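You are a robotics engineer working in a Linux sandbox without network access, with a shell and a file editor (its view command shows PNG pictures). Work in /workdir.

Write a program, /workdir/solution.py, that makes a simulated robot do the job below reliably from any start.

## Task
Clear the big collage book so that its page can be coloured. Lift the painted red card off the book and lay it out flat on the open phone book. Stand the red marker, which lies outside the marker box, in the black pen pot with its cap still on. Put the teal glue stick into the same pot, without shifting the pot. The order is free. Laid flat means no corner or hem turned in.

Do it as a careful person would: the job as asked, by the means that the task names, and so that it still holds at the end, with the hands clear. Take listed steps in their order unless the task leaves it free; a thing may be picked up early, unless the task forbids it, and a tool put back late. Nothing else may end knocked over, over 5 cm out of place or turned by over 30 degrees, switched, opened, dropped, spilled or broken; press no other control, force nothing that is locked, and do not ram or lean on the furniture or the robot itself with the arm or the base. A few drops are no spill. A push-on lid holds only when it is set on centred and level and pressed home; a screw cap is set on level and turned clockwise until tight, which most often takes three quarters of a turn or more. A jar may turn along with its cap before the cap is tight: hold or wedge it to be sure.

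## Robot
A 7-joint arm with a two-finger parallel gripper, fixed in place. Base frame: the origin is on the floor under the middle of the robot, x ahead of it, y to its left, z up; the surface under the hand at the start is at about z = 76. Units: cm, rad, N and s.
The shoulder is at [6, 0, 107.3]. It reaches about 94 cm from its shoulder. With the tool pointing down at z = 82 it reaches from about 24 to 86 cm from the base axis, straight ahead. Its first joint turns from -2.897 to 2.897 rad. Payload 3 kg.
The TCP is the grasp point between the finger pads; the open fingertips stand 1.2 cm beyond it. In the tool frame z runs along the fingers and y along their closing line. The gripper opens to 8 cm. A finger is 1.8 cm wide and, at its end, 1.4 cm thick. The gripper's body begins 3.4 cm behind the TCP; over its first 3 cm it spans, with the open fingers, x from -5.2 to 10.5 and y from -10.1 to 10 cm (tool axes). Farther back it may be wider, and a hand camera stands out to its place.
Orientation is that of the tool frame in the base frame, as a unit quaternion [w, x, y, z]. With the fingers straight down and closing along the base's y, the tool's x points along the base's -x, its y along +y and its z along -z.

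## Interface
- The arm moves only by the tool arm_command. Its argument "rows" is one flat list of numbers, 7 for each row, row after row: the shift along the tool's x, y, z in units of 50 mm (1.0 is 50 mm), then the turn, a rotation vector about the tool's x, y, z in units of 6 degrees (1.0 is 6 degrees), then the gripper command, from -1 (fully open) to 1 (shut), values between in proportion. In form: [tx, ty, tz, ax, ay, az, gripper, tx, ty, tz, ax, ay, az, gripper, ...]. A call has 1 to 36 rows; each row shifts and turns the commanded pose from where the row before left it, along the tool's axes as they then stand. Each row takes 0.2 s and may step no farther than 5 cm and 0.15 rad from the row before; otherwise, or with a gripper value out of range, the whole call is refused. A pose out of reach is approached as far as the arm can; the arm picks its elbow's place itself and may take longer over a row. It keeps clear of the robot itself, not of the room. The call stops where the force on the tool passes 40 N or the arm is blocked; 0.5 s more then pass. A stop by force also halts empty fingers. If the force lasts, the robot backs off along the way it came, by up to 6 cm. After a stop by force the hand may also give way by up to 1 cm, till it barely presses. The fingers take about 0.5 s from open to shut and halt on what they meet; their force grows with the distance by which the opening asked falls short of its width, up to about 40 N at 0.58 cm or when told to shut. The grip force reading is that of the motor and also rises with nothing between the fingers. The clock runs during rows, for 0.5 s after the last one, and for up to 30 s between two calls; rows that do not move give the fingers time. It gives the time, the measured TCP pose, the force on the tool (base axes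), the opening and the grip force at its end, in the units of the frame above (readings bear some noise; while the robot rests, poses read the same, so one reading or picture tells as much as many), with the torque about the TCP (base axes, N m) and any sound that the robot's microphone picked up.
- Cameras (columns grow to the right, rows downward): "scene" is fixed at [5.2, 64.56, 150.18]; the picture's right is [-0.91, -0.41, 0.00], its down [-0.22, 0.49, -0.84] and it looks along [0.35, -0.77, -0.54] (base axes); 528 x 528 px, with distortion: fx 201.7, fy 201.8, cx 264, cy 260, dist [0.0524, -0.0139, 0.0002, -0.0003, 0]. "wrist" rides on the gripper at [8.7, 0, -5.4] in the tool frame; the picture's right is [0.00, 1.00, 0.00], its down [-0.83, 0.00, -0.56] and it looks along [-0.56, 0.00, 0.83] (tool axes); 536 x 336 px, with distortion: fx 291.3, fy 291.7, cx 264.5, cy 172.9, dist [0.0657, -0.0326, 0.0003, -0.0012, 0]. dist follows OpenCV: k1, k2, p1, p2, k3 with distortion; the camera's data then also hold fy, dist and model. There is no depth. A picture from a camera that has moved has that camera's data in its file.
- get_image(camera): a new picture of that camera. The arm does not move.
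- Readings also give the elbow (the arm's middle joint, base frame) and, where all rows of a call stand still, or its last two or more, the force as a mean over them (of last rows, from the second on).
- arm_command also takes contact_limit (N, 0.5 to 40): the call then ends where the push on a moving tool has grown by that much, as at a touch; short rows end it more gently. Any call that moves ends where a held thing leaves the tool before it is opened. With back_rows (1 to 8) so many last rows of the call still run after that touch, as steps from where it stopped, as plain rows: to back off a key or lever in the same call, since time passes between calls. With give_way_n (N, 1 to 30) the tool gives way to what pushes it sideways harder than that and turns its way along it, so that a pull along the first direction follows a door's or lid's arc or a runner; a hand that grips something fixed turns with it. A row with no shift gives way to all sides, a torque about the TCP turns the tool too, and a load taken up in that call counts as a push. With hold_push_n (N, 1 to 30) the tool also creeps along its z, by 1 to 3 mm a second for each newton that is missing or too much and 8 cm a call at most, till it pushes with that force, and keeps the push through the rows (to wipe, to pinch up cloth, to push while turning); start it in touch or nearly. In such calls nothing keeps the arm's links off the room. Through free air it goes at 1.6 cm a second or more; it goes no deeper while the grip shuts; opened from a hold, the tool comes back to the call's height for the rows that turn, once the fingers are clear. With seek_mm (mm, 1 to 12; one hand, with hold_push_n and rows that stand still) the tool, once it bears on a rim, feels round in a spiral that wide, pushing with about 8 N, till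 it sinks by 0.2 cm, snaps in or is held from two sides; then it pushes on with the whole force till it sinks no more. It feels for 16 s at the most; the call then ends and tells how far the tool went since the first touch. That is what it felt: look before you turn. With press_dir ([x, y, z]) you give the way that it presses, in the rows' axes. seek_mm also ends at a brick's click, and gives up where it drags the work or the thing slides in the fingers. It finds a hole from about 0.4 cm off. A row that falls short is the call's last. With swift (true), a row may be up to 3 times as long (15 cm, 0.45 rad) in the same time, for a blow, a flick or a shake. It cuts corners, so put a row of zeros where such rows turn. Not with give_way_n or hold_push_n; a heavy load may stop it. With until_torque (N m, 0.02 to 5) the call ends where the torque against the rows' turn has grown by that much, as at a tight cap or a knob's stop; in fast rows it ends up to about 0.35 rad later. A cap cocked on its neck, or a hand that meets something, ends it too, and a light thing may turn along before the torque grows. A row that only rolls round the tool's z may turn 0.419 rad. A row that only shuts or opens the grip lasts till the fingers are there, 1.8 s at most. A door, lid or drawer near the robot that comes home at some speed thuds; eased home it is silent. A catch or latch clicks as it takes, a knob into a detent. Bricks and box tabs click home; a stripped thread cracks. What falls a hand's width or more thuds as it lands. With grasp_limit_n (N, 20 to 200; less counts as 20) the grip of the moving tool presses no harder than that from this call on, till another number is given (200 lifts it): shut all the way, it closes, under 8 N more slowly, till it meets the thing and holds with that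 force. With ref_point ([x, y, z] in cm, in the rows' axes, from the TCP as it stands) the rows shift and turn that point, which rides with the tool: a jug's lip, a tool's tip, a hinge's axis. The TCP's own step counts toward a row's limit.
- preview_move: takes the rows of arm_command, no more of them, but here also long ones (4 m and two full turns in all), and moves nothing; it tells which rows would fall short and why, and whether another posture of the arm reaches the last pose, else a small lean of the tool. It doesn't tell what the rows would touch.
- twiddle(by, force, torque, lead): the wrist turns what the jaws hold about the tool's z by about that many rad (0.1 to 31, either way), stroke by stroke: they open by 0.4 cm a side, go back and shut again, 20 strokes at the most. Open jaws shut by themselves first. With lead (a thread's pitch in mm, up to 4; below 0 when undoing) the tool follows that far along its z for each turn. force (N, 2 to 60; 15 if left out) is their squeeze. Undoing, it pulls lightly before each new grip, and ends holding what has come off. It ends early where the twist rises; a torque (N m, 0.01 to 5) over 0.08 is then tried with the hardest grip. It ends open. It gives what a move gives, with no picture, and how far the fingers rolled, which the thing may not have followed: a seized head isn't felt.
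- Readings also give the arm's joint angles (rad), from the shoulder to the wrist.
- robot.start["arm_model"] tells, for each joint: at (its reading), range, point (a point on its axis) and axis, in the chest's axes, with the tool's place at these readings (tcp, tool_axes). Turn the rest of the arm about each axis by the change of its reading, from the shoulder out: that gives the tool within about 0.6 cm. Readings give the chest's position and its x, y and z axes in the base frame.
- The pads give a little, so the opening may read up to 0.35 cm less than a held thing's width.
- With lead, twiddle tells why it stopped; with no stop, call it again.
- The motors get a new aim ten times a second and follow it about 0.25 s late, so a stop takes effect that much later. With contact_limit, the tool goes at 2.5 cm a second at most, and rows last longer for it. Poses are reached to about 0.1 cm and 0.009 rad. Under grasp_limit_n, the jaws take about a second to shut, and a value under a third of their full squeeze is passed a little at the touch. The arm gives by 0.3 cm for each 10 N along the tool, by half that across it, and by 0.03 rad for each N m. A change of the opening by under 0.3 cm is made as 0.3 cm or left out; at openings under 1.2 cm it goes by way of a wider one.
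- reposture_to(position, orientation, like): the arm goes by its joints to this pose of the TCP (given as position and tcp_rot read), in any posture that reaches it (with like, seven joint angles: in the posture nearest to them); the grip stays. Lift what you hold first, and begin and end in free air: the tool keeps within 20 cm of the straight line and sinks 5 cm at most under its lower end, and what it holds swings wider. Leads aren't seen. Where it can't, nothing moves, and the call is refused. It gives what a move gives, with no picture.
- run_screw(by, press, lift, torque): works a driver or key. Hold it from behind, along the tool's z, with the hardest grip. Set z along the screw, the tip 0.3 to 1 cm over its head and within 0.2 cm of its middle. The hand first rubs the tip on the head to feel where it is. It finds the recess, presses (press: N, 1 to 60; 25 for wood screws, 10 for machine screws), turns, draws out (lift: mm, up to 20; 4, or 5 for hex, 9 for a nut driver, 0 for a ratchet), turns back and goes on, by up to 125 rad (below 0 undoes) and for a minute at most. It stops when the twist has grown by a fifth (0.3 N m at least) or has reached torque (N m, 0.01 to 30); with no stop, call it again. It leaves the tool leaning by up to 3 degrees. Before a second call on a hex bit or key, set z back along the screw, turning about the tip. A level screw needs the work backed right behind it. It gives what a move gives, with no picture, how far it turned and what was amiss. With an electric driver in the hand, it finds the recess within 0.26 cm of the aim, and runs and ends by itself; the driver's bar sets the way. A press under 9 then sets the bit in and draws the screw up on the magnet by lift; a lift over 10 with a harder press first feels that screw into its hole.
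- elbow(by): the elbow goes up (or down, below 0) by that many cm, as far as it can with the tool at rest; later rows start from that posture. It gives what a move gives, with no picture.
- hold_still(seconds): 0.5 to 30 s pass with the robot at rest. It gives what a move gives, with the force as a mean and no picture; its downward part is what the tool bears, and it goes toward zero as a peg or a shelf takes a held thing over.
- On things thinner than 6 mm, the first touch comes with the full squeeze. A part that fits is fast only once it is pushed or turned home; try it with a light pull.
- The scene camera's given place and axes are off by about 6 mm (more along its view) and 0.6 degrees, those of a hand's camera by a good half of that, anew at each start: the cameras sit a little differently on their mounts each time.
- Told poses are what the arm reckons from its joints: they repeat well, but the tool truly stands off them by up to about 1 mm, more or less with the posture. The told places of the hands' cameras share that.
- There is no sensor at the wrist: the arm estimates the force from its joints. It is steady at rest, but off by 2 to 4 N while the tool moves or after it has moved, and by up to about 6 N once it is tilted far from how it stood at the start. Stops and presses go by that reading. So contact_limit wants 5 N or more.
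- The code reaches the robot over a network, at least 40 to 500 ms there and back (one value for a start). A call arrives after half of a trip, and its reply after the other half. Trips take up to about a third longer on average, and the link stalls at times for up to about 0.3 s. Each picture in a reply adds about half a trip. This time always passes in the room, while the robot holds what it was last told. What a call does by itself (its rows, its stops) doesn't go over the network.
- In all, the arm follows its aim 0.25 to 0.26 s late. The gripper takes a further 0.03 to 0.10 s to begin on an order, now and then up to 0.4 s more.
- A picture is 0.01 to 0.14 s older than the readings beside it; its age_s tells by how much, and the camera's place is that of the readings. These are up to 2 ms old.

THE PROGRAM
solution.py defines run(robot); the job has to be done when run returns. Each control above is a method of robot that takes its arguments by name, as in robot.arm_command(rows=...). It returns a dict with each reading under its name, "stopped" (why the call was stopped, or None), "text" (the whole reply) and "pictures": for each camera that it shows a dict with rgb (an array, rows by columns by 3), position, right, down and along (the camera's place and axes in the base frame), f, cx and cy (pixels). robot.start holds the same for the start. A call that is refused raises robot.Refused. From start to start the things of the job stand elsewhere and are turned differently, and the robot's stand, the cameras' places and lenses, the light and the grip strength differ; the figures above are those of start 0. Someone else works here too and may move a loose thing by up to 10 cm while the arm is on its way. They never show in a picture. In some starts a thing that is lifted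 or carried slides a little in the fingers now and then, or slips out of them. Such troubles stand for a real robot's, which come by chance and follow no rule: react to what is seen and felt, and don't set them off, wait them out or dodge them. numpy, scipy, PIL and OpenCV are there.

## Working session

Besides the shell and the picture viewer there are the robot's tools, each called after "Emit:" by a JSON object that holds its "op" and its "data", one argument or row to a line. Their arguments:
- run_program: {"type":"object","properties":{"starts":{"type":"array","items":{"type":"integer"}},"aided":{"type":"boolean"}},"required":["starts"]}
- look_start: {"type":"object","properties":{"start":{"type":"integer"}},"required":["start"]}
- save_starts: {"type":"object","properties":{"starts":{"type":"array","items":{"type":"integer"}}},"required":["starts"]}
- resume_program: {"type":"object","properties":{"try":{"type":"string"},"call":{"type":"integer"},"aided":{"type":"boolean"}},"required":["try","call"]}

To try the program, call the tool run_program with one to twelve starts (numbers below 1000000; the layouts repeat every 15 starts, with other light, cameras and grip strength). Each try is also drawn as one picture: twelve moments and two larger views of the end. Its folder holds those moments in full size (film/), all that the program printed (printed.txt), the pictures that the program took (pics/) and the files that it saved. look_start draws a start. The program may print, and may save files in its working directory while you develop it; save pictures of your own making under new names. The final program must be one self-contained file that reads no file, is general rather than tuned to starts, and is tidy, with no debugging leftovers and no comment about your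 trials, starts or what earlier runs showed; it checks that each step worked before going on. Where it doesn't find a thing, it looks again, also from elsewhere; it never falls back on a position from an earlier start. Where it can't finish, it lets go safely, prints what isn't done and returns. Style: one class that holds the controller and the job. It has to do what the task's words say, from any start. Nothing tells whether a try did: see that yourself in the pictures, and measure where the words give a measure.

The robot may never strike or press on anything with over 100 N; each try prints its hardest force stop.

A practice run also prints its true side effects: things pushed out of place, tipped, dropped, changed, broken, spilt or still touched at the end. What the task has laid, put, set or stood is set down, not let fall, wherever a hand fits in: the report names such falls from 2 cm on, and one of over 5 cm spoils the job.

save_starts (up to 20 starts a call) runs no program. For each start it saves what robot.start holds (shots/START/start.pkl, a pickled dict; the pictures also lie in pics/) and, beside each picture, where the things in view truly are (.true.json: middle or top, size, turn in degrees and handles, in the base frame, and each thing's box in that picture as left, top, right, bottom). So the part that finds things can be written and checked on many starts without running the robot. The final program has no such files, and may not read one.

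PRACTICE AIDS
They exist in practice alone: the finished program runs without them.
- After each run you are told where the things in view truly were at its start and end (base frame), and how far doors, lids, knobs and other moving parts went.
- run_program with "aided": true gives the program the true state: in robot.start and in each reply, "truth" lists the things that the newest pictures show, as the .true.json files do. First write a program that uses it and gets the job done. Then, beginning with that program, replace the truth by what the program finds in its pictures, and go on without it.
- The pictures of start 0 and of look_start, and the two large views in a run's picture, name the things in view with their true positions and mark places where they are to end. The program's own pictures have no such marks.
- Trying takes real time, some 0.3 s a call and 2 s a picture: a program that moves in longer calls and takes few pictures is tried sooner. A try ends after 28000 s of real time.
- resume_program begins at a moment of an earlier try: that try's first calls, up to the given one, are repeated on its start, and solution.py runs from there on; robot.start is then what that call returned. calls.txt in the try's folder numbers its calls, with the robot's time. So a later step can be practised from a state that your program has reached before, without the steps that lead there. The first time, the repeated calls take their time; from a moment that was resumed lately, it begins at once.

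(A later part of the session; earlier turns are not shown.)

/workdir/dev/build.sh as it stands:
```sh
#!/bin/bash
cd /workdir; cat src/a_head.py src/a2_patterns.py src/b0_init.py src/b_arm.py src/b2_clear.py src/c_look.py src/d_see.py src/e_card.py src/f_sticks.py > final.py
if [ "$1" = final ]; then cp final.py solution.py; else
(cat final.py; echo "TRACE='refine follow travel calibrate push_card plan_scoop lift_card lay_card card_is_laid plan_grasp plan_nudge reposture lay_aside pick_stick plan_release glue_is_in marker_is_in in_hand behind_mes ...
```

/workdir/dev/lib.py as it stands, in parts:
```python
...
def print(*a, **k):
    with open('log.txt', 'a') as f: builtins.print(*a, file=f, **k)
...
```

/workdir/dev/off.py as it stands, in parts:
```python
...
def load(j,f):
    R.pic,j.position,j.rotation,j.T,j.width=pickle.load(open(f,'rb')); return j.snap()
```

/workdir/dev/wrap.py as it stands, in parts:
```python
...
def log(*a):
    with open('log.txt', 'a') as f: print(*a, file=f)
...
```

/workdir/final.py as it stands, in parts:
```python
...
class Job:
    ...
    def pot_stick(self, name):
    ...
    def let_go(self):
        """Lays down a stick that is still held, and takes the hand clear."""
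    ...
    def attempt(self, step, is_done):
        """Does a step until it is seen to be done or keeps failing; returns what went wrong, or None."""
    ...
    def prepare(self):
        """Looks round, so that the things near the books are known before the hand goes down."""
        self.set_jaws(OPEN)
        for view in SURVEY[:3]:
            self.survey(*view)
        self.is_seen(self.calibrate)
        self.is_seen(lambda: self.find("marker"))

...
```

Emit:
{"op": "run_program", "data": {
  "starts": [96,97,98,99,100,101,102,103,104,105,106,107]
}}

```text
start 96: the program ran to its end; ended at 251 s after 139 calls; force stops 0; side effects: none; picture: runs/035_start96/film.png
truly, at the start (base frame, cm): painted red card middle [65.0, 38.2, 78.2], its own corners [[57.8, 48.1, 78.1], [58.0, 28.1, 78.1], [72.2, 28.3, 78.1], [72.0, 48.3, 78.1]], 100% lying open; open phone book top [65.1, 14.6, 77.0], turned -90.0 degrees; red marker middle [41.9, 55.0, 76.9], turned -87.0 degrees; pot top [35.4, 17.7, 76.4], turned 119.0 degrees; teal glue stick middle [83.6, 23.8, 77.3], turned 153.0 degrees; pen pot middle [35.4, 17.7, 80.9], turned 119.0 degrees; rubber brayer middle [59.4, -33.0, 77.2], turned -90.0 degrees; striped paper tape middle [59.5, 2.3, 76.7], turned -90.0 degrees
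truly, at the end (base frame, cm): painted red card middle [65.1, 14.3, 77.1], its own corners [[75.1, 21.3, 77.0], [55.1, 21.5, 77.0], [55.0, 7.3, 77.0], [75.0, 7.2, 77.0]], 100% lying open; open phone book top [65.1, 14.6, 77.0], turned -90.0 degrees; red marker middle [36.9, 16.8, 82.9], turned 173.0 degrees; pot top [35.4, 17.7, 76.4], turned 119.0 degrees; teal glue stick middle [35.1, 18.1, 80.9], turned 108.0 degrees; pen pot middle [35.4, 17.7, 80.9], turned 119.0 degrees; top page of the phone book middle [65.1, 14.6, 77.0], its own corners [[51.4, 24.1, 77.0], [51.1, 5.4, 77.0], [78.8, 5.1, 77.0], [79.1, 23.7, 77.0]], 100% lying open; old phone book middle [65.5, 15.5, 77.0], turned -90.0 degrees; cap of the red marker middle [36.9, 16.8, 88.0], turned 173.0 degrees; quilt page of the glue book middle [65.6, 38.7, 78.1], turned to -0.0 degrees (shut 0.0, open 180.0); striped paper tape middle [59.5, 2.3, 76.7], turned -90.0 degrees; second page of the glue book middle [65.6, 38.7, 78.0], turned to -0.0 degrees (shut 0.0, open 180.0); third page of the glue book middle [65.6, 38.7, 77.9], turned to -0.0 degrees (shut 0.0, open 180.0); green cutting mat middle [69.8, 35.0, 76.1], turned -90.0 degrees; knob of the teal glue stick middle [35.1, 18.1, 84.6], turned to 180.2 degrees (shut 0.0, open 720.0); big glue book middle [66.2, 38.7, 77.1], turned -90.0 degrees
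truly, parts that move: quilt page of the glue book turns from 0 (shut) to 180 (open) degrees: -0 at the start, -0 to -0 on the way, -0 at the end; second page of the glue book turns from 0 (shut) to 180 (open) degrees: -0 at the start, -0 to -0 on the way, -0 at the end; third page of the glue book turns from 0 (shut) to 180 (open) degrees: -0 at the start, -0 to -0 on the way, -0 at the end; tuck flap of the marker box turns from 0 (shut) to 90 (open) degrees: 94 at the start, 94 to 94 on the way, 94 at the end; lid of the marker box turns from 0 (shut) to 180 (open) degrees: 74 at the start, 74 to 74.1 on the way, 74.1 at the end; knob of the teal glue stick turns from 0 (shut) to 720 (open) degrees: 180 at the start, 180 to 180.2 on the way, 180.2 at the end; knob of the plum glue stick turns from 0 (shut) to 720 (open) degrees: 180 at the start, 180 to 180 on the way, 180 at the end

start 97: the program ran to its end; ended at 260 s after 135 calls; force stops 0; side effects: none; picture: runs/035_start97/film.png
truly, at the start (base frame, cm): painted red card middle [65.0, 38.2, 78.2], its own corners [[57.9, 48.1, 78.1], [58.0, 28.1, 78.1], [72.2, 28.3, 78.1], [72.0, 48.2, 78.1]], 100% lying open; open phone book top [65.1, 14.6, 77.0], turned -90.0 degrees; red marker middle [42.0, 55.0, 76.9], turned -87.0 degrees; pot top [38.2, 45.7, 76.4], turned 68.0 degrees; teal glue stick middle [83.6, 23.8, 77.3], turned 153.0 degrees; pen pot middle [38.2, 45.7, 80.9], turned 68.0 degrees; striped paper tape middle [59.5, 2.3, 76.7], turned -90.0 degrees; torn snippet of cream paper middle [66.9, 7.6, 77.0], its own corners [[66.2, 8.4, 77.0], [66.0, 7.3, 77.0], [67.6, 6.9, 77.0], [67.9, 8.0, 77.0]], 100% lying open; top page of the phone book middle [65.1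, 14.6, 77.0], its own corners [[51.4, 24.0, 77.0], [51.1, 5.4, 77.0], [78.8, 5.1, 77.0], [79.1, 23.7, 77.0]], 100% lying open; old phone book middle [65.5, 15.5, 77.0], turned -90.0 degrees; blue paper tape middle [76.0, -2.0, 76.7], turned -90.0 degrees; stapler arm middle [78.9, -15.0, 79.7], turned to -0.0 degrees (shut 0.0, open 7.0); rubber brayer middle [59.4, -33.0, 77.2], turned -90.0 degrees
truly, at the end (base frame, cm): painted red card middle [64.8, 14.0, 77.1], its own corners [[74.8, 21.0, 77.0], [54.8, 21.2, 77.0], [54.7, 7.0, 77.0], [74.7, 6.9, 77.0]], 100% lying open; open phone book top [65.1, 14.6, 77.0], turned -90.0 degrees; red marker middle [40.3, 46.1, 82.9], turned 114.0 degrees; pen pot middle [38.2, 45.7, 80.9], turned 68.0 degrees; top page of the phone book middle [65.1, 14.6, 77.0], its own corners [[51.4, 24.0, 77.0], [51.1, 5.4, 77.0], [78.8, 5.1, 77.0], [79.1, 23.7, 77.0]], 100% lying open; old phone book middle [65.5, 15.5, 77.0], turned -90.0 degrees; striped paper tape middle [59.5, 2.3, 76.7], turned -90.0 degrees; quilt page of the glue book middle [65.6, 38.6, 78.1], turned to -0.0 degrees (shut 0.0, open 180.0); second page of the glue book middle [65.6, 38.6, 78.0], turned to -0.0 degrees (shut 0.0, open 180.0); third page of the glue book middle [65.6, 38.6, 77.9], turned to -0.0 degrees (shut 0.0, open 180.0); green cutting mat middle [69.8, 35.0, 76.1], turned -90.0 degrees; big glue book middle [66.2, 38.7, 77.1], turned -90.0 degrees; tuck flap of the marker box middle [60.9, 46.2, 78.8], turned to 94.0 degrees (shut 0.0, open 90.0); blue paper tape middle [76.0, -2.0, 76.7], turned -90.0 degrees; cap of the red marker middle [40.3, 46.1, 88.0], turned 114.0 degrees; lid of the marker box middle [60.9, 47.9, 78.4], turned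 to 74.1 degrees (shut 0.0, open 180.0)
truly, parts that move: stapler arm turns from 0 (shut) to 7 (open) degrees: -0 at the start, -0 to -0 on the way, -0 at the end; quilt page of the glue book turns from 0 (shut) to 180 (open) degrees: -0 at the start, -0 to -0 on the way, -0 at the end; second page of the glue book turns from 0 (shut) to 180 (open) degrees: -0 at the start, -0 to -0 on the way, -0 at the end; third page of the glue book turns from 0 (shut) to 180 (open) degrees: -0 at the start, -0 to -0 on the way, -0 at the end; tuck flap of the marker box turns from 0 (shut) to 90 (open) degrees: 94 at the start, 94 to 94 on the way, 94 at the end; lid of the marker box turns from 0 (shut) to 180 (open) degrees: 74 at the start, 74 to 74.1 on the way, 74.1 at the end; knob of the teal glue stick turns from 0 (shut) to 720 (open) degrees: 180 at the start, 180 to 180 on the way, 180 at the end; knob of the plum glue stick turns from 0 (shut) to 720 (open) degrees: 180 at the start, 180 to 180 on the way, 180 at the end

start 98: the program ran to its end; ended at 249 s after 137 calls; force stops 0; side effects: none; picture: runs/035_start98/film.png
truly, at the start (base frame, cm): painted red card middle [65.0, 38.2, 78.2], its own corners [[57.8, 48.1, 78.1], [58.0, 28.1, 78.1], [72.2, 28.3, 78.1], [72.0, 48.3, 78.1]], 100% lying open; open phone book top [65.1, 14.6, 77.0], turned -90.0 degrees; red marker middle [41.9, 55.0, 76.9], turned -87.0 degrees; pot top [41.1, 17.2, 76.4], turned -61.0 degrees; teal glue stick middle [83.6, 23.8, 77.3], turned 153.0 degrees; pen pot middle [41.1, 17.2, 80.9], turned -61.0 degrees; striped paper tape middle [59.5, 2.3, 76.7], turned -90.0 degrees; top page of the phone book middle [65.1, 14.6, 77.0], its own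 corners [[51.4, 24.1, 77.0], [51.1, 5.4, 77.0], [78.8, 5.1, 77.0], [79.1, 23.7, 77.0]], 100% lying open; old phone book middle [65.5, 15.5, 77.0], turned -90.0 degrees; torn snippet of cream paper middle [66.9, 7.6, 77.0], its own corners [[66.2, 8.4, 77.0], [66.0, 7.3, 77.0], [67.6, 6.9, 77.0], [67.9, 8.0, 77.0]], 100% lying open
truly, at the end (base frame, cm): painted red card middle [64.7, 13.8, 77.1], its own corners [[74.9, 20.7, 77.0], [54.9, 21.1, 77.0], [54.6, 6.9, 77.0], [74.6, 6.5, 77.0]], 100% lying open; open phone book top [65.1, 14.6, 77.0], turned -90.0 degrees; red marker middle [40.3, 18.0, 82.4], turned 142.0 degrees; pot top [41.1, 17.2, 76.4], turned -61.0 degrees; teal glue stick middle [40.9, 16.4, 80.9], turned 79.0 degrees; pen pot middle [41.1, 17.2, 80.9], turned -61.0 degrees; top page of the phone book middle [65.1, 14.6, 77.0], its own corners [[51.4, 24.1, 77.0], [51.1, 5.4, 77.0], [78.8, 5.1, 77.0], [79.1, 23.7, 77.0]], 100% lying open; old phone book middle [65.5, 15.5, 77.0], turned -90.0 degrees; knob of the teal glue stick middle [40.9, 16.4, 84.6], turned to 181.1 degrees (shut 0.0, open 720.0); cap of the red marker middle [37.8, 17.2, 86.8], turned 142.0 degrees; striped paper tape middle [59.5, 2.3, 76.7], turned -90.0 degrees; quilt page of the glue book middle [65.6, 38.7, 78.1], turned to -0.0 degrees (shut 0.0, open 180.0); second page of the glue book middle [65.6, 38.7, 78.0], turned to -0.0 degrees (shut 0.0, open 180.0); third page of the glue book middle [65.6, 38.7, 77.9], turned to -0.0 degrees (shut 0.0, open 180.0); green cutting mat middle [69.8, 35.0, 76.1], turned -90.0 degrees; big glue book middle [66.3, 38.7, 77.1], turned -90.0 degrees
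truly, parts that move: quilt page of the glue book turns from 0 (shut) to 180 (open) degrees: -0 at the start, -0 to -0 on the way, -0 at the end; second page of the glue book turns from 0 (shut) to 180 (open) degrees: -0 at the start, -0 to -0 on the way, -0 at the end; third page of the glue book turns from 0 (shut) to 180 (open) degrees: -0 at the start, -0 to -0 on the way, -0 at the end; tuck flap of the marker box turns from 0 (shut) to 90 (open) degrees: 94 at the start, 94 to 94 on the way, 94 at the end; lid of the marker box turns from 0 (shut) to 180 (open) degrees: 74 at the start, 74 to 74.1 on the way, 74.1 at the end; knob of the teal glue stick turns from 0 (shut) to 720 (open) degrees: 180 at the start, 180 to 181.1 on the way, 181.1 at the end; knob of the plum glue stick turns from 0 (shut) to 720 (open) degrees: 180 at the start, 180 to 180 on the way, 180 at the end

start 99: the program ran to its end; ended at 252 s after 137 calls; force stops 0; side effects: none; picture: runs/035_start99/film.png
truly, at the start (base frame, cm): painted red card middle [65.0, 38.2, 78.2], its own corners [[57.8, 48.1, 78.1], [58.0, 28.1, 78.1], [72.2, 28.3, 78.1], [72.0, 48.3, 78.1]], 100% lying open; open phone book top [65.1, 14.6, 77.0], turned -90.0 degrees; red marker middle [41.9, 55.0, 76.9], turned -87.0 degrees; pot top [41.1, 26.5, 76.4], turned -83.0 degrees; teal glue stick middle [83.6, 23.8, 77.3], turned 153.0 degrees; pen pot middle [41.1, 26.5, 80.9], turned -83.0 degrees; striped paper tape middle [59.5, 2.3, 76.7], turned -90.0 degrees; torn snippet of cream paper middle [66.9, 7.6, 77.0], its own corners [[66.2, 8.4, 77.0], [66.0, 7.3, 77.0], [67.6, 6.9, 77.0], [67.9, 8.0, 77.0]], 100% lying open; top page of the phone book middle [65.1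, 14.6, 77.0], its own corners [[51.4, 24.1, 77.0], [51.1, 5.4, 77.0], [78.8, 5.1, 77.0], [79.1, 23.7, 77.0]], 100% lying open; rubber brayer middle [59.4, -33.0, 77.2], turned -90.0 degrees; old phone book middle [65.5, 15.5, 77.0], turned -90.0 degrees; blue paper tape middle [76.0, -2.0, 76.7], turned -90.0 degrees
truly, at the end (base frame, cm): painted red card middle [65.0, 14.5, 77.1], its own corners [[75.6, 20.7, 77.0], [55.7, 22.4, 77.0], [54.5, 8.2, 77.0], [74.4, 6.6, 77.0]], 100% lying open; open phone book top [65.1, 14.6, 77.0], turned -90.0 degrees; red marker middle [40.8, 28.3, 82.9], turned -157.0 degrees; pot top [41.1, 26.5, 76.4], turned -83.0 degrees; teal glue stick middle [41.3, 25.7, 80.9], turned 93.0 degrees; pen pot middle [41.1, 26.5, 80.9], turned -83.0 degrees; cap of the red marker middle [40.8, 28.3, 88.0], turned -157.0 degrees; top page of the phone book middle [65.1, 14.6, 77.0], its own corners [[51.4, 24.1, 77.0], [51.1, 5.4, 77.0], [78.8, 5.1, 77.0], [79.1, 23.7, 77.0]], 100% lying open; old phone book middle [65.5, 15.5, 77.0], turned -90.0 degrees; knob of the teal glue stick middle [41.3, 25.7, 84.6], turned to 180.9 degrees (shut 0.0, open 720.0); striped paper tape middle [59.5, 2.3, 76.7], turned -90.0 degrees; quilt page of the glue book middle [65.7, 38.7, 78.1], turned to -0.0 degrees (shut 0.0, open 180.0); second page of the glue book middle [65.7, 38.7, 78.0], turned to -0.0 degrees (shut 0.0, open 180.0); third page of the glue book middle [65.7, 38.7, 77.9], turned to -0.0 degrees (shut 0.0, open 180.0); green cutting mat middle [69.8, 35.0, 76.1], turned -90.0 degrees; big glue book middle [66.3, 38.7, 77.1], turned -90.0 degrees
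truly, parts that move: quilt page of the glue book turns from 0 (shut) to 180 (open) degrees: -0 at the start, -0 to -0 on the way, -0 at the end; second page of the glue book turns from 0 (shut) to 180 (open) degrees: -0 at the start, -0 to -0 on the way, -0 at the end; third page of the glue book turns from 0 (shut) to 180 (open) degrees: -0 at the start, -0 to -0 on the way, -0 at the end; tuck flap of the marker box turns from 0 (shut) to 90 (open) degrees: 94 at the start, 94 to 94 on the way, 94 at the end; lid of the marker box turns from 0 (shut) to 180 (open) degrees: 74 at the start, 74 to 74.1 on the way, 74.1 at the end; knob of the teal glue stick turns from 0 (shut) to 720 (open) degrees: 180 at the start, 180 to 180.9 on the way, 180.9 at the end; knob of the plum glue stick turns from 0 (shut) to 720 (open) degrees: 180 at the start, 180 to 180 on the way, 180 at the end

start 100: the program ran to its end; ended at 407 s after 231 calls; force stops 0; side effects: none; picture: runs/035_start100/film.png
truly, at the start (base frame, cm): painted red card middle [65.0, 38.2, 78.2], its own corners [[57.9, 48.1, 78.1], [58.0, 28.1, 78.1], [72.2, 28.3, 78.1], [72.0, 48.2, 78.1]], 100% lying open; open phone book top [65.1, 14.6, 77.0], turned -90.0 degrees; red marker middle [42.0, 55.0, 76.9], turned -87.0 degrees; pot top [35.3, 18.2, 76.4], turned 5.0 degrees; teal glue stick middle [83.6, 23.8, 77.3], turned 153.0 degrees; pen pot middle [35.3, 18.2, 80.9], turned 5.0 degrees
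truly, at the end (base frame, cm): painted red card middle [65.0, 13.9, 77.1], its own corners [[75.1, 20.8, 77.0], [55.1, 21.2, 77.0], [54.8, 7.0, 77.0], [74.8, 6.7, 77.0]], 100% lying open; open phone book top [65.1, 14.6, 77.0], turned -90.0 degrees; red marker middle [34.4, 19.5, 82.5], turned 146.0 degrees; pot top [35.3, 18.2, 76.4], turned 5.0 degrees; teal glue stick middle [35.3, 17.9, 80.9], turned 108.0 degrees; pen pot middle [35.3, 18.2, 80.9], turned 5.0 degrees; top page of the phone book middle [65.1, 14.5, 77.0], its own corners [[51.4, 24.0, 77.0], [51.1, 5.4, 77.0], [78.8, 5.0, 77.0], [79.1, 23.7, 77.0]], 100% lying open; old phone book middle [65.5, 15.5, 77.0], turned -90.0 degrees; striped paper tape middle [59.5, 2.3, 76.7], turned -90.0 degrees; quilt page of the glue book middle [65.6, 38.6, 78.1], turned to -0.0 degrees (shut 0.0, open 180.0); second page of the glue book middle [65.6, 38.6, 78.0], turned to -0.0 degrees (shut 0.0, open 180.0); third page of the glue book middle [65.6, 38.6, 77.9], turned to -0.0 degrees (shut 0.0, open 180.0); green cutting mat middle [69.8, 35.0, 76.1], turned -90.0 degrees; knob of the teal glue stick middle [35.3, 17.9, 84.6], turned to 180.2 degrees (shut 0.0, open 720.0); big glue book middle [66.2, 38.7, 77.1], turned -90.0 degrees; cap of the red marker middle [32.1, 18.9, 87.0], turned 146.0 degrees
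truly, parts that move: quilt page of the glue book turns from 0 (shut) to 180 (open) degrees: -0 at the start, -0 to -0 on the way, -0 at the end; second page of the glue book turns from 0 (shut) to 180 (open) degrees: -0 at the start, -0 to -0 on the way, -0 at the end; third page of the glue book turns from 0 (shut) to 180 (open) degrees: -0 at the start, -0 to -0 on the way, -0 at the end; tuck flap of the marker box turns from 0 (shut) to 90 (open) degrees: 94 at the start, 94 to 94 on the way, 94 at the end; lid of the marker box turns from 0 (shut) to 180 (open) degrees: 74 at the start, 74 to 74.1 on the way, 74.1 at the end; knob of the teal glue stick turns from 0 (shut) to 720 (open) degrees: 180 at the start, 180 to 180.2 on the way, 180.2 at the end; knob of the plum glue stick turns from 0 (shut) to 720 (open) degrees: 180 at the start, 180 to 180 on the way, 180 at the end

start 101: the program ran to its end; ended at 246 s after 137 calls; force stops 0; side effects: none; picture: runs/035_start101/film.png
truly, at the start (base frame, cm): painted red card middle [65.0, 38.2, 78.2], its own corners [[57.8, 48.1, 78.1], [58.0, 28.1, 78.1], [72.2, 28.3, 78.1], [72.0, 48.3, 78.1]], 100% lying open; open phone book top [65.1, 14.6, 77.0], turned -90.0 degrees; red marker middle [41.9, 55.0, 76.9], turned -87.0 degrees; teal glue stick middle [83.6, 23.8, 77.3], turned 153.0 degrees; pen pot middle [39.7, 47.5, 80.9], turned -80.0 degrees; striped paper tape middle [59.5, 2.3, 76.7], turned -90.0 degrees; torn snippet of cream paper middle [66.9, 7.6, 77.0], its own corners [[66.2, 8.4, 77.0], [66.0, 7.3, 77.0], [67.6, 6.9, 77.0], [67.9, 8.0, 77.0]], 100% lying open; top page of the phone book middle [65.1, 14.6, 77.0], its own corners [[51.4, 24.1,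 77.0], [51.1, 5.4, 77.0], [78.8, 5.1, 77.0], [79.1, 23.7, 77.0]], 100% lying open
truly, at the end (base frame, cm): painted red card middle [64.7, 14.3, 77.1], its own corners [[74.7, 21.3, 77.0], [54.7, 21.4, 77.0], [54.6, 7.2, 77.0], [74.6, 7.1, 77.0]], 100% lying open; open phone book top [65.1, 14.6, 77.0], turned -90.0 degrees; red marker middle [39.2, 49.4, 82.8], turned 57.0 degrees; teal glue stick middle [40.2, 46.9, 80.9], turned 107.0 degrees; pen pot middle [39.7, 47.5, 80.9], turned -79.0 degrees; top page of the phone book middle [65.1, 14.6, 77.0], its own corners [[51.4, 24.1, 77.0], [51.1, 5.4, 77.0], [78.8, 5.1, 77.0], [79.1, 23.7, 77.0]], 100% lying open; old phone book middle [65.5, 15.5, 77.0], turned -90.0 degrees; quilt page of the glue book middle [65.6, 38.7, 78.1], turned to -0.0 degrees (shut 0.0, open 180.0); second page of the glue book middle [65.6, 38.7, 78.0], turned to -0.0 degrees (shut 0.0, open 180.0); striped paper tape middle [59.5, 2.3, 76.7], turned -90.0 degrees; third page of the glue book middle [65.6, 38.7, 77.9], turned to -0.0 degrees (shut 0.0, open 180.0); green cutting mat middle [69.8, 35.0, 76.1], turned -90.0 degrees; big glue book middle [66.2, 38.7, 77.1], turned -90.0 degrees; tuck flap of the marker box middle [61.0, 46.2, 78.8], turned to 94.0 degrees (shut 0.0, open 90.0); blue paper tape middle [76.0, -2.0, 76.7], turned -90.0 degrees; lid of the marker box middle [60.9, 47.9, 78.4], turned to 74.1 degrees (shut 0.0, open 180.0)
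truly, parts that move: quilt page of the glue book turns from 0 (shut) to 180 (open) degrees: -0 at the start, -0 to -0 on the way, -0 at the end; second page of the glue book turns from 0 (shut) to 180 (open) degrees: -0 at the start, -0 to -0 on the way, -0 at the end; third page of the glue book turns from 0 (shut) to 180 (open) degrees: -0 at the start, -0 to -0 on the way, -0 at the end; tuck flap of the marker box turns from 0 (shut) to 90 (open) degrees: 94 at the start, 94 to 94 on the way, 94 at the end; lid of the marker box turns from 0 (shut) to 180 (open) degrees: 74 at the start, 74 to 74.1 on the way, 74.1 at the end; knob of the teal glue stick turns from 0 (shut) to 720 (open) degrees: 180 at the start, 180 to 180.4 on the way, 180.4 at the end; knob of the plum glue stick turns from 0 (shut) to 720 (open) degrees: 180 at the start, 180 to 180 on the way, 180 at the end

start 102: the program ran to its end; ended at 653 s after 288 calls; force stops 0; side effects: none; picture: runs/035_start102/film.png
truly, at the start (base frame, cm): painted red card middle [70.0, 33.2, 78.2], its own corners [[62.9, 43.1, 78.1], [63.0, 23.1, 78.1], [77.2, 23.3, 78.1], [77.0, 43.2, 78.1]], 100% lying open; open phone book top [70.1, 9.6, 77.0], turned -90.0 degrees; red marker middle [47.0, 50.0, 76.9], turned -87.0 degrees; teal glue stick middle [88.6, 18.8, 77.3], turned 153.0 degrees; pen pot middle [45.8, 15.8, 80.9], turned 27.0 degrees
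truly, at the end (base frame, cm): painted red card middle [70.1, 8.6, 77.1], its own corners [[80.3, 15.4, 77.0], [60.3, 16.0, 77.0], [59.9, 1.9, 77.0], [79.9, 1.2, 77.0]], 100% lying open; open phone book top [70.1, 9.6, 77.0], turned -90.0 degrees; red marker middle [46.0, 14.1, 82.9], turned 68.0 degrees; pot top [45.8, 15.8, 76.4], turned 27.0 degrees; teal glue stick middle [99.3, 7.6, 77.2], turned -101.0 degrees; pen pot middle [45.8, 15.8, 80.9], turned 27.0 degrees; cap of the red marker middle [46.0, 14.1, 88.0], turned 68.0 degrees; top page of the phone book middle [70.1, 9.5, 77.0], its own corners [[56.4, 19.0, 77.0], [56.1, 0.4, 77.0], [83.8, 0.1, 77.0], [84.1, 18.7, 77.0]], 100% lying open; old phone book middle [70.5, 10.5, 77.0], turned -90.0 degrees; striped paper tape middle [64.5, -2.7, 76.7], turned -90.0 degrees; quilt page of the glue book middle [70.7, 33.7, 78.1], turned to -0.0 degrees (shut 0.0, open 180.0); second page of the glue book middle [70.7, 33.7, 78.0], turned to -0.0 degrees (shut 0.0, open 180.0); third page of the glue book middle [70.7, 33.7, 77.9], turned to -0.0 degrees (shut 0.0, open 180.0); green cutting mat middle [74.8, 30.0, 76.1], turned -90.0 degrees; big glue book middle [71.3, 33.7, 77.1], turned -90.0 degrees; tuck flap of the marker box middle [66.0, 41.2, 78.8], turned to 94.0 degrees (shut 0.0, open 90.0)
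truly, parts that move: tuck flap of the marker box turns from 0 (shut) to 90 (open) degrees: 94 at the start, 94 to 94 on the way, 94 at the end; quilt page of the glue book turns from 0 (shut) to 180 (open) degrees: -0 at the start, -0 to -0 on the way, -0 at the end; second page of the glue book turns from 0 (shut) to 180 (open) degrees: -0 at the start, -0 to -0 on the way, -0 at the end; third page of the glue book turns from 0 (shut) to 180 (open) degrees: -0 at the start, -0 to -0 on the way, -0 at the end; lid of the marker box turns from 0 (shut) to 180 (open) degrees: 74 at the start, 74 to 74.1 on the way, 74.1 at the end; knob of the teal glue stick turns from 0 (shut) to 720 (open) degrees: 180 at the start, 160.5 to 180 on the way, 160.5 at the end; knob of the plum glue stick turns from 0 (shut) to 720 (open) degrees: 180 at the start, 180 to 180 on the way, 180 at the end; stapler arm turns from 0 (shut) to 7 (open) degrees: -0 at the start, -0 to -0 on the way, -0 at the end
Not done: the glue stick is not in the pot; there is no room to take the glue stick.

start 103: the program ran to its end; ended at 276 s after 139 calls; force stops 0; side effects: none; picture: runs/035_start103/film.png
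truly, at the start (base frame, cm): painted red card middle [65.0, 38.2, 78.2], its own corners [[57.9, 48.1, 78.1], [58.0, 28.1, 78.1], [72.2, 28.3, 78.1], [72.0, 48.2, 78.1]], 100% lying open; open phone book top [65.1, 14.6, 77.0], turned -90.0 degrees; red marker middle [42.0, 55.0, 76.9], turned -87.0 degrees; pot top [30.3, 19.2, 76.4], turned 54.0 degrees; teal glue stick middle [83.6, 23.8, 77.3], turned 153.0 degrees; pen pot middle [30.3, 19.2, 80.9], turned 54.0 degrees; old phone book middle [65.5, 15.5, 77.0], turned -90.0 degrees; top page of the phone book middle [65.1, 14.6, 77.0], its own corners [[51.4, 24.0, 77.0], [51.1, 5.4, 77.0], [78.8, 5.1, 77.0], [79.1, 23.7, 77.0]], 100% lying open; quilt page of the glue book middle [65.7, 38.7, 78.1], turned to -0.0 degrees (shut 0.0, open 180.0); second page of the glue book middle [65.7, 38.7, 78.0], turned to -0.0 degrees (shut 0.0, open 180.0); third page of the glue book middle [65.7, 38.7, 77.9], turned to -0.0 degrees (shut 0.0, open 180.0); cap of the green marker middle [52.6, 50.9, 79.0], turned -179.0 degrees; tuck flap of the marker box middle [61.0, 46.2, 78.8], turned to 94.0 degrees (shut 0.0, open 90.0); cap of the blue marker middle [54.4, 51.0, 79.0], turned 0.0 degrees; big glue book middle [66.3, 38.7, 77.1], turned -90.0 degrees; cap of the orange marker middle [56.2, 51.0, 79.0], turned 1.0 degrees
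truly, at the end (base frame, cm): painted red card middle [64.8, 13.9, 77.1], its own corners [[75.0, 20.8, 77.0], [55.0, 21.2, 77.0], [54.7, 7.0, 77.0], [74.7, 6.6, 77.0]], 100% lying open; open phone book top [65.1, 14.6, 77.0], turned -90.0 degrees; pot top [30.3, 19.2, 76.4], turned 54.0 degrees; pen pot middle [30.3, 19.2, 80.9], turned 54.0 degrees; top page of the phone book middle [65.1, 14.6, 77.0], its own corners [[51.4, 24.0, 77.0], [51.1, 5.4, 77.0], [78.8, 5.1, 77.0], [79.1, 23.7, 77.0]], 100% lying open; old phone book middle [65.5, 15.5, 77.0], turned -90.0 degrees; striped paper tape middle [59.5, 2.3, 76.7], turned -90.0 degrees; quilt page of the glue book middle [65.6, 38.6, 78.1], turned to -0.0 degrees (shut 0.0, open 180.0); second page of the glue book middle [65.6, 38.6, 78.0], turned to -0.0 degrees (shut 0.0, open 180.0); third page of the glue book middle [65.6, 38.6, 77.9], turned to -0.0 degrees (shut 0.0, open 180.0); green cutting mat middle [69.8, 35.0, 76.1], turned -90.0 degrees; big glue book middle [66.2, 38.7, 77.1], turned -90.0 degrees; blue paper tape middle [76.0, -2.0, 76.7], turned -90.0 degrees; tuck flap of the marker box middle [61.0, 46.2, 78.8], turned to 94.0 degrees (shut 0.0, open 90.0); cap of the red marker middle [27.1, 18.6, 87.2], turned 101.0 degrees; lid of the marker box middle [61.0, 47.9, 78.4], turned to 74.1 degrees (shut 0.0, open 180.0)
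truly, parts that move: quilt page of the glue book turns from 0 (shut) to 180 (open) degrees: -0 at the start, -0 to -0 on the way, -0 at the end; second page of the glue book turns from 0 (shut) to 180 (open) degrees: -0 at the start, -0 to -0 on the way, -0 at the end; third page of the glue book turns from 0 (shut) to 180 (open) degrees: -0 at the start, -0 to -0 on the way, -0 at the end; tuck flap of the marker box turns from 0 (shut) to 90 (open) degrees: 94 at the start, 94 to 94 on the way, 94 at the end; lid of the marker box turns from 0 (shut) to 180 (open) degrees: 74 at the start, 74 to 74.1 on the way, 74.1 at the end; knob of the teal glue stick turns from 0 (shut) to 720 (open) degrees: 180 at the start, 180 to 180 on the way, 180 at the end; knob of the plum glue stick turns from 0 (shut) to 720 (open) degrees: 180 at the start, 180 to 180 on the way, 180 at the end

start 104: the program ran to its end; ended at 281 s after 136 calls; force stops 0; side effects: none; picture: runs/035_start104/film.png
truly, at the start (base frame, cm): painted red card middle [65.0, 43.2, 78.2], its own corners [[57.9, 53.1, 78.1], [58.0, 33.1, 78.1], [72.2, 33.3, 78.1], [72.0, 53.2, 78.1]], 100% lying open; open phone book top [65.1, 19.6, 77.0], turned -90.0 degrees; red marker middle [42.0, 60.0, 76.9], turned -87.0 degrees; pot top [39.7, 27.4, 76.4], turned -144.0 degrees; teal glue stick middle [83.6, 28.8, 77.3], turned 153.0 degrees; pen pot middle [39.7, 27.4, 80.9], turned -144.0 degrees
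truly, at the end (base frame, cm): painted red card middle [65.0, 19.0, 77.1], its own corners [[75.1, 26.0, 77.0], [55.1, 26.2, 77.0], [55.0, 12.0, 77.0], [75.0, 11.8, 77.0]], 100% lying open; open phone book top [65.1, 19.6, 77.0], turned -90.0 degrees; red marker middle [38.4, 27.0, 82.5], turned -166.0 degrees; pot top [39.7, 27.4, 76.4], turned -144.0 degrees; teal glue stick middle [40.1, 26.5, 80.9], turned 93.0 degrees; pen pot middle [39.7, 27.4, 80.9], turned -144.0 degrees; top page of the phone book middle [65.1, 19.6, 77.0], its own corners [[51.4, 29.0, 77.0], [51.1, 10.4, 77.0], [78.8, 10.1, 77.0], [79.1, 28.7, 77.0]], 100% lying open; old phone book middle [65.5, 20.5, 77.0], turned -90.0 degrees; knob of the teal glue stick middle [40.1, 26.5, 84.6], turned to 181.4 degrees (shut 0.0, open 720.0); cap of the red marker middle [37.2, 25.2, 87.1], turned -166.0 degrees; striped paper tape middle [59.5, 7.3, 76.7], turned -90.0 degrees; quilt page of the glue book middle [65.6, 43.6, 78.1], turned to -0.0 degrees (shut 0.0, open 180.0); second page of the glue book middle [65.6, 43.6, 78.0], turned to -0.0 degrees (shut 0.0, open 180.0); third page of the glue book middle [65.6, 43.6, 77.9], turned to -0.0 degrees (shut 0.0, open 180.0); green cutting mat middle [69.8, 40.0, 76.1], turned -90.0 degrees; big glue book middle [66.2, 43.7, 77.1], turned -90.0 degrees
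truly, parts that move: quilt page of the glue book turns from 0 (shut) to 180 (open) degrees: -0 at the start, -0 to -0 on the way, -0 at the end; second page of the glue book turns from 0 (shut) to 180 (open) degrees: -0 at the start, -0 to -0 on the way, -0 at the end; third page of the glue book turns from 0 (shut) to 180 (open) degrees: -0 at the start, -0 to -0 on the way, -0 at the end; tuck flap of the marker box turns from 0 (shut) to 90 (open) degrees: 94 at the start, 94 to 94 on the way, 94 at the end; lid of the marker box turns from 0 (shut) to 180 (open) degrees: 74 at the start, 74 to 74.1 on the way, 74.1 at the end; knob of the teal glue stick turns from 0 (shut) to 720 (open) degrees: 180 at the start, 180 to 181.4 on the way, 181.4 at the end; knob of the plum glue stick turns from 0 (shut) to 720 (open) degrees: 180 at the start, 180 to 180 on the way, 180 at the end

start 105: the program ran to its end; ended at 346 s after 179 calls; force stops 0; side effects: none; picture: runs/035_start105/film.png
truly, at the start (base frame, cm): painted red card middle [70.0, 23.2, 78.2], its own corners [[62.8, 33.1, 78.1], [63.0, 13.1, 78.1], [77.2, 13.3, 78.1], [77.0, 33.2, 78.1]], 100% lying open; open phone book top [70.1, -0.4, 77.0], turned -90.0 degrees; red marker middle [47.0, 40.0, 76.9], turned -87.0 degrees; pot top [32.3, 12.5, 76.4], turned -88.0 degrees; teal glue stick middle [88.6, 8.8, 77.3], turned 153.0 degrees; pen pot middle [32.3, 12.5, 80.9], turned -88.0 degrees; cap of the green marker middle [57.6, 35.9, 79.0], turned -179.0 degrees; cap of the blue marker middle [59.4, 36.0, 79.0], turned 0.0 degrees; cap of the red marker middle [52.1, 40.0, 77.1], turned -87.0 degrees; cap of the orange marker middle [61.2, 36.0, 79.0],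 turned 1.0 degrees
truly, at the end (base frame, cm): painted red card middle [70.0, -1.0, 77.1], its own corners [[80.1, 6.0, 77.0], [60.1, 6.3, 77.0], [59.9, -7.9, 77.0], [79.9, -8.2, 77.0]], 100% lying open; open phone book top [70.1, -0.4, 77.0], turned -90.0 degrees; red marker middle [31.9, 10.5, 82.9], turned 98.0 degrees; teal glue stick middle [31.4, 13.1, 80.9], turned 123.0 degrees; pen pot middle [32.3, 12.5, 80.9], turned -88.0 degrees; top page of the phone book middle [70.1, -0.5, 77.0], its own corners [[56.3, 9.0, 77.0], [56.1, -9.6, 77.0], [83.8, -10.0, 77.0], [84.0, 8.7, 77.0]], 100% lying open; old phone book middle [70.4, 0.5, 77.0], turned -90.0 degrees; striped paper tape middle [64.5, -12.7, 76.7], turned -90.0 degrees; quilt page of the glue book middle [70.6, 23.6, 78.1], turned to -0.0 degrees (shut 0.0, open 180.0); second page of the glue book middle [70.6, 23.6, 78.0], turned to -0.0 degrees (shut 0.0, open 180.0); third page of the glue book middle [70.6, 23.6, 77.9], turned to -0.0 degrees (shut 0.0, open 180.0); green cutting mat middle [74.8, 20.0, 76.1], turned -90.0 degrees; big glue book middle [71.3, 23.7, 77.1], turned -90.0 degrees; tuck flap of the marker box middle [66.0, 31.2, 78.8], turned to 94.0 degrees (shut 0.0, open 90.0); cap of the red marker middle [31.9, 10.5, 88.0], turned 98.0 degrees; lid of the marker box middle [66.0, 32.9, 78.4], turned to 74.1 degrees (shut 0.0, open 180.0)
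truly, parts that move: tuck flap of the marker box turns from 0 (shut) to 90 (open) degrees: 94 at the start, 94 to 94 on the way, 94 at the end; lid of the marker box turns from 0 (shut) to 180 (open) degrees: 74 at the start, 74 to 74.1 on the way, 74.1 at the end; quilt page of the glue book turns from 0 (shut) to 180 (open) degrees: -0 at the start, -0 to -0 on the way, -0 at the end; second page of the glue book turns from 0 (shut) to 180 (open) degrees: -0 at the start, -0 to -0 on the way, -0 at the end; third page of the glue book turns from 0 (shut) to 180 (open) degrees: -0 at the start, -0 to -0 on the way, -0 at the end; knob of the teal glue stick turns from 0 (shut) to 720 (open) degrees: 180 at the start, 180 to 180.4 on the way, 180.4 at the end; stapler arm turns from 0 (shut) to 7 (open) degrees: -0 at the start, -0 to -0 on the way, -0 at the end; knob of the plum glue stick turns from 0 (shut) to 720 (open) degrees: 180 at the start, 180 to 180 on the way, 180 at the end

start 106: the program ran to its end; ended at 256 s after 140 calls; force stops 0; side effects: none; picture: runs/035_start106/film.png
truly, at the start (base frame, cm): painted red card middle [65.0, 38.2, 78.2], its own corners [[57.8, 48.1, 78.1], [58.0, 28.1, 78.1], [72.2, 28.3, 78.1], [72.0, 48.3, 78.1]], 100% lying open; open phone book top [65.1, 14.6, 77.0], turned -90.0 degrees; red marker middle [41.9, 55.0, 76.9], turned -87.0 degrees; pot top [36.4, 29.1, 76.4], turned -146.0 degrees; teal glue stick middle [83.6, 23.8, 77.3], turned 153.0 degrees; pen pot middle [36.4, 29.1, 80.9], turned -146.0 degrees; cap of the red marker middle [47.0, 55.0, 77.1], turned -87.0 degrees; cap of the green marker middle [52.6, 50.9, 79.0], turned -179.0 degrees; green marker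 middle [52.5, 56.0, 78.9], turned -179.0 degrees
truly, at the end (base frame, cm): painted red card middle [64.7, 14.8, 77.1], its own corners [[75.2, 21.0, 77.0], [55.3, 22.7, 77.0], [54.1, 8.5, 77.0], [74.1, 6.9, 77.0]], 100% lying open; open phone book top [65.1, 14.6, 77.0], turned -90.0 degrees; red marker middle [37.2, 30.6, 82.5], turned 125.0 degrees; pot top [36.4, 29.1, 76.4], turned -146.0 degrees; teal glue stick middle [35.6, 29.7, 80.9], turned 90.0 degrees; pen pot middle [36.4, 29.1, 80.9], turned -146.0 degrees; top page of the phone book middle [65.1, 14.6, 77.0], its own corners [[51.4, 24.1, 77.0], [51.1, 5.4, 77.0], [78.8, 5.1, 77.0], [79.1, 23.7, 77.0]], 100% lying open; old phone book middle [65.5, 15.5, 77.0], turned -90.0 degrees; torn snippet of cream paper middle [66.8, 7.5, 77.0], its own corners [[66.2, 8.3, 77.0], [65.9, 7.2, 77.0], [67.5, 6.7, 77.0], [67.8, 7.8, 77.0]], 100% lying open; quilt page of the glue book middle [65.5, 38.6, 78.1], turned to -0.0 degrees (shut 0.0, open 180.0); second page of the glue book middle [65.5, 38.6, 78.0], turned to -0.0 degrees (shut 0.0, open 180.0); third page of the glue book middle [65.5, 38.6, 77.9], turned to -0.0 degrees (shut 0.0, open 180.0); striped paper tape middle [59.5, 2.3, 76.7], turned -90.0 degrees; green cutting mat middle [69.8, 35.0, 76.1], turned -90.0 degrees; big glue book middle [66.2, 38.7, 77.1], turned -90.0 degrees; cap of the red marker middle [35.7, 32.3, 87.1], turned 125.0 degrees
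truly, parts that move: quilt page of the glue book turns from 0 (shut) to 180 (open) degrees: -0 at the start, -0 to -0 on the way, -0 at the end; second page of the glue book turns from 0 (shut) to 180 (open) degrees: -0 at the start, -0 to -0 on the way, -0 at the end; third page of the glue book turns from 0 (shut) to 180 (open) degrees: -0 at the start, -0 to -0 on the way, -0 at the end; tuck flap of the marker box turns from 0 (shut) to 90 (open) degrees: 94 at the start, 94 to 94 on the way, 94 at the end; lid of the marker box turns from 0 (shut) to 180 (open) degrees: 74 at the start, 74 to 74.1 on the way, 74.1 at the end; front half of the glue book turns from 180 (shut) to 0 (open) degrees: -0 at the start, -0 to -0 on the way, -0 at the end; knob of the teal glue stick turns from 0 (shut) to 720 (open) degrees: 180 at the start, 180 to 180 on the way, 180 at the end; knob of the plum glue stick turns from 0 (shut) to 720 (open) degrees: 180 at the start, 180 to 180 on the way, 180 at the end

start 107: the program ran to its end; ended at 281 s after 137 calls; force stops 0; side effects: none; picture: runs/035_start107/film.png
truly, at the start (base frame, cm): painted red card middle [65.0, 33.2, 78.2], its own corners [[57.8, 43.1, 78.1], [58.0, 23.1, 78.1], [72.2, 23.3, 78.1], [72.0, 43.3, 78.1]], 100% lying open; open phone book top [65.1, 9.6, 77.0], turned -90.0 degrees; red marker middle [41.9, 50.0, 76.9], turned -87.0 degrees; pot top [27.3, 40.0, 76.4], turned -16.0 degrees; teal glue stick middle [83.6, 18.8, 77.3], turned 153.0 degrees; pen pot middle [27.3, 40.0, 80.9], turned -16.0 degrees
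truly, at the end (base frame, cm): painted red card middle [64.7, 9.3, 77.1], its own corners [[74.7, 16.4, 77.0], [54.7, 16.4, 77.0], [54.7, 2.2, 77.0], [74.7, 2.2, 77.0]], 100% lying open; open phone book top [65.1, 9.6, 77.0], turned -90.0 degrees; pen pot middle [27.3, 40.0, 80.9], turned -16.0 degrees; top page of the phone book middle [65.1, 9.6, 77.0], its own corners [[51.4, 19.1, 77.0], [51.1, 0.4, 77.0], [78.8, 0.1, 77.0], [79.1, 18.7, 77.0]], 100% lying open; old phone book middle [65.5, 10.5, 77.0], turned -90.0 degrees; quilt page of the glue book middle [65.6, 33.7, 78.1], turned to -0.0 degrees (shut 0.0, open 180.0); second page of the glue book middle [65.6, 33.7, 78.0], turned to -0.0 degrees (shut 0.0, open 180.0); third page of the glue book middle [65.6, 33.7, 77.9], turned to -0.0 degrees (shut 0.0, open 180.0); striped paper tape middle [59.5, -2.7, 76.7], turned -90.0 degrees; green cutting mat middle [69.8, 30.0, 76.1], turned -90.0 degrees; big glue book middle [66.2, 33.7, 77.1], turned -90.0 degrees; tuck flap of the marker box middle [61.0, 41.2, 78.8], turned to 94.0 degrees (shut 0.0, open 90.0); blue paper tape middle [76.0, -7.0, 76.7], turned -90.0 degrees; lid of the marker box middle [60.9, 42.9, 78.4], turned to 74.1 degrees (shut 0.0, open 180.0); cap of the pink marker middle [61.7, 46.1, 79.0], turned 1.0 degrees; cap of the brown marker middle [59.9, 46.1, 79.0], turned 1.0 degrees
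truly, parts that move: quilt page of the glue book turns from 0 (shut) to 180 (open) degrees: -0 at the start, -0 to -0 on the way, -0 at the end; second page of the glue book turns from 0 (shut) to 180 (open) degrees: -0 at the start, -0 to -0 on the way, -0 at the end; third page of the glue book turns from 0 (shut) to 180 (open) degrees: -0 at the start, -0 to -0 on the way, -0 at the end; tuck flap of the marker box turns from 0 (shut) to 90 (open) degrees: 94 at the start, 94 to 94 on the way, 94 at the end; lid of the marker box turns from 0 (shut) to 180 (open) degrees: 74 at the start, 74 to 74.1 on the way, 74.1 at the end; knob of the teal glue stick turns from 0 (shut) to 720 (open) degrees: 180 at the start, 180 to 180 on the way, 180 at the end; knob of the plum glue stick turns from 0 (shut) to 720 (open) degrees: 180 at the start, 180 to 180 on the way, 180 at the end
```

```bash
cd /workdir; md5sum solution.py; ls runs/035_start97/pics | tail -6; cat > dev/pp.py <<'E'
import sys,cv2,numpy as np
cols=int(sys.argv[1]); sc=float(sys.argv[2]); ims=[]
for f in sys.argv[3:]:
    a=cv2.resize(cv2.imread(f),None,fx=sc,fy=sc,interpolation=cv2.INTER_AREA)
    cv2.putText(a,f.split('/')[1][4:]+' '+f.split('/')[-1][:3],(4,14),0,0.45,(0,255,255),1); ims.append(a)
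while len(ims)%cols: ims.append(ims[0]*0)
cv2.imwrite('/workdir/dev/m.png',np.vstack([np.hstack(ims[i:i+cols]) for i in range(0,len(ims),cols)]))
E
for s in 97 103 107; do ls runs/035_start$s/pics/*wrist.png | tail -3 | head -2; done | xargs python3 dev/pp.py 2 0.8; head -c 500 runs/035_start102/pics/$(ls runs/035_start102/pics | grep json | sed -n 20p)
```

```text
fa72ee970a4c4c3b80f38b7dbe46b40e  solution.py
161_wrist.json
161_wrist.png
163_wrist.json
163_wrist.png
165_wrist.json
165_wrist.png
{"position": [45.72, 15.59, 108.23], "right": [-0.3252, 0.9457, 0.0013], "down": [0.9309, 0.3199, 0.1761], "along": [0.1662, 0.0584, -0.9844], "f": 291.3, "cx": 264.5, "cy": 172.9, "fy": 291.7, "dist": [0.0657, -0.0326, 0.0003, -0.0012, 0], "model": "radial", "age_s": 0.033}
```

View /workdir/dev/m.png

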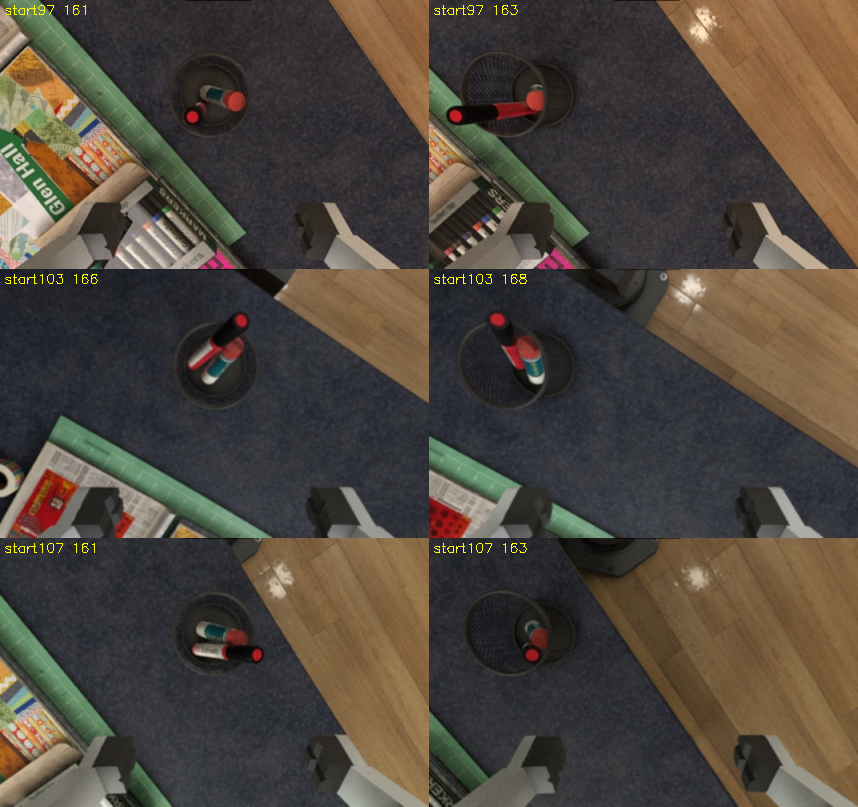

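```bash
cd /workdir; sed -n '64,100p' runs/035_start102/calls.txt | awk '{printf "%s:%s:%s ", $1,$2,substr($4,1,5)}'; echo; python3 - <<'E'
import json,glob
for f in sorted(glob.glob('/workdir/runs/035_start102/pics/*wrist.json'))[13:30]:
    j=json.load(open(f)); print(f[-14:-11],[round(v) for v in j['position']],end='; ')
E
ls runs/035_start102/pics/*wrist.png | sed -n '16,27p' | xargs python3 dev/pp.py 4 0.6
```

```text
64:127.7:get_i 65:129.4:arm_c 66:130.8:arm_c 67:133.9:repos 68:135.7:arm_c 69:135.8:get_i 70:137.7:arm_c 71:139.1:arm_c 72:142.2:repos 73:143.2:arm_c 74:143.3:get_i 75:144.8:arm_c 76:144.9:get_i 77:147.7:arm_c 78:147.8:get_i 79:150.0:arm_c 80:150.1:get_i 81:152.8:arm_c 82:152.8:get_i 83:156.1:arm_c 84:157.5:arm_c 85:162.9:repos 86:164.8:arm_c 87:164.9:get_i 88:166.9:arm_c 89:168.1:arm_c 90:173.6:repos 91:174.8:arm_c 92:174.8:get_i 93:176.3:arm_c 94:176.4:get_i 95:178.5:arm_c 96:178.6:get_i 97:180.1:arm_c 98:180.1:get_i 99:183.5:arm_c 100:183.6:get_i 
056 [50, 37, 97]; 077 [63, 8, 109]; 080 [46, 16, 108]; 082 [75, 15, 97]; 088 [89, 19, 94]; 094 [46, 16, 108]; 096 [42, 28, 108]; 098 [50, 3, 108]; 101 [46, 16, 108]; 103 [75, 16, 97]; 109 [94, 19, 92]; 115 [46, 16, 108]; 117 [42, 28, 108]; 119 [50, 3, 108]; 121 [46, 16, 108]; 124 [75, 16, 97]; 130 [90, 17, 94]; 
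```

View /workdir/dev/m.png

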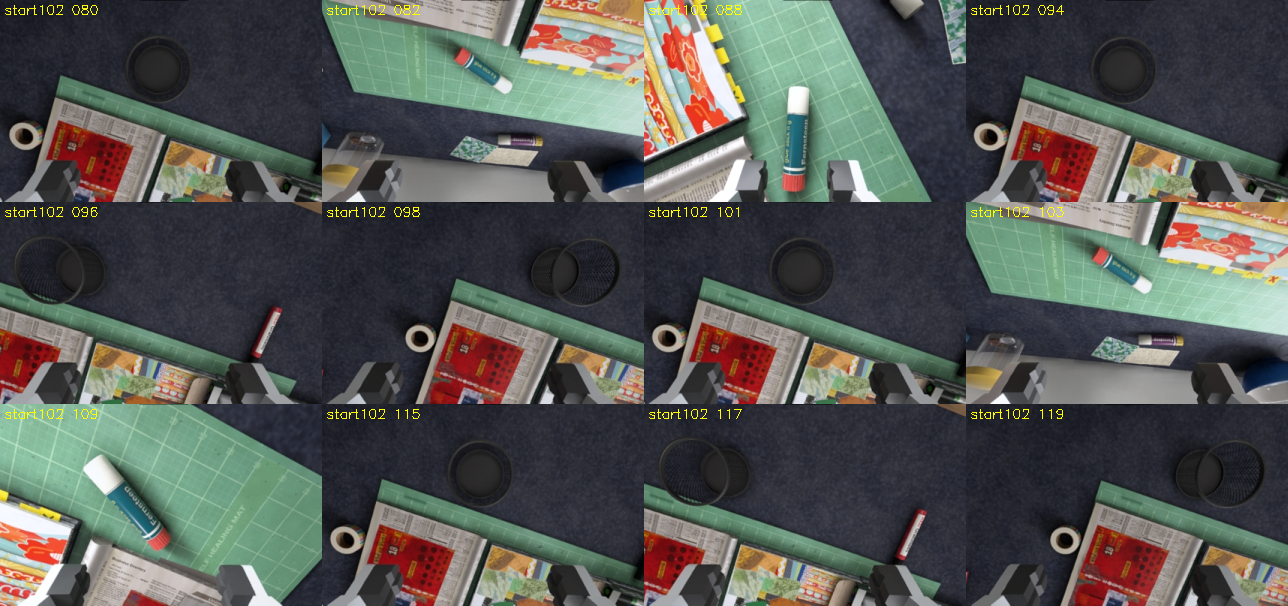

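```bash
cd /workdir; cat > dev/e18.py <<'E'
def DEV(j):
    j.prepare(); j.attempt(j.move_card,j.card_is_laid)
    for _ in range(4):
        try: j.pot_stick('glue stick'); log('RESULT ok'); return
        except RuntimeError as e: log('RESULT',e); j.let_go()
E
dev/build.sh e18.py; ls runs/035_start102/pics/*wrist.png | sed -n '28,43p' | xargs python3 dev/pp.py 4 0.5
```

```text
(no output)
```

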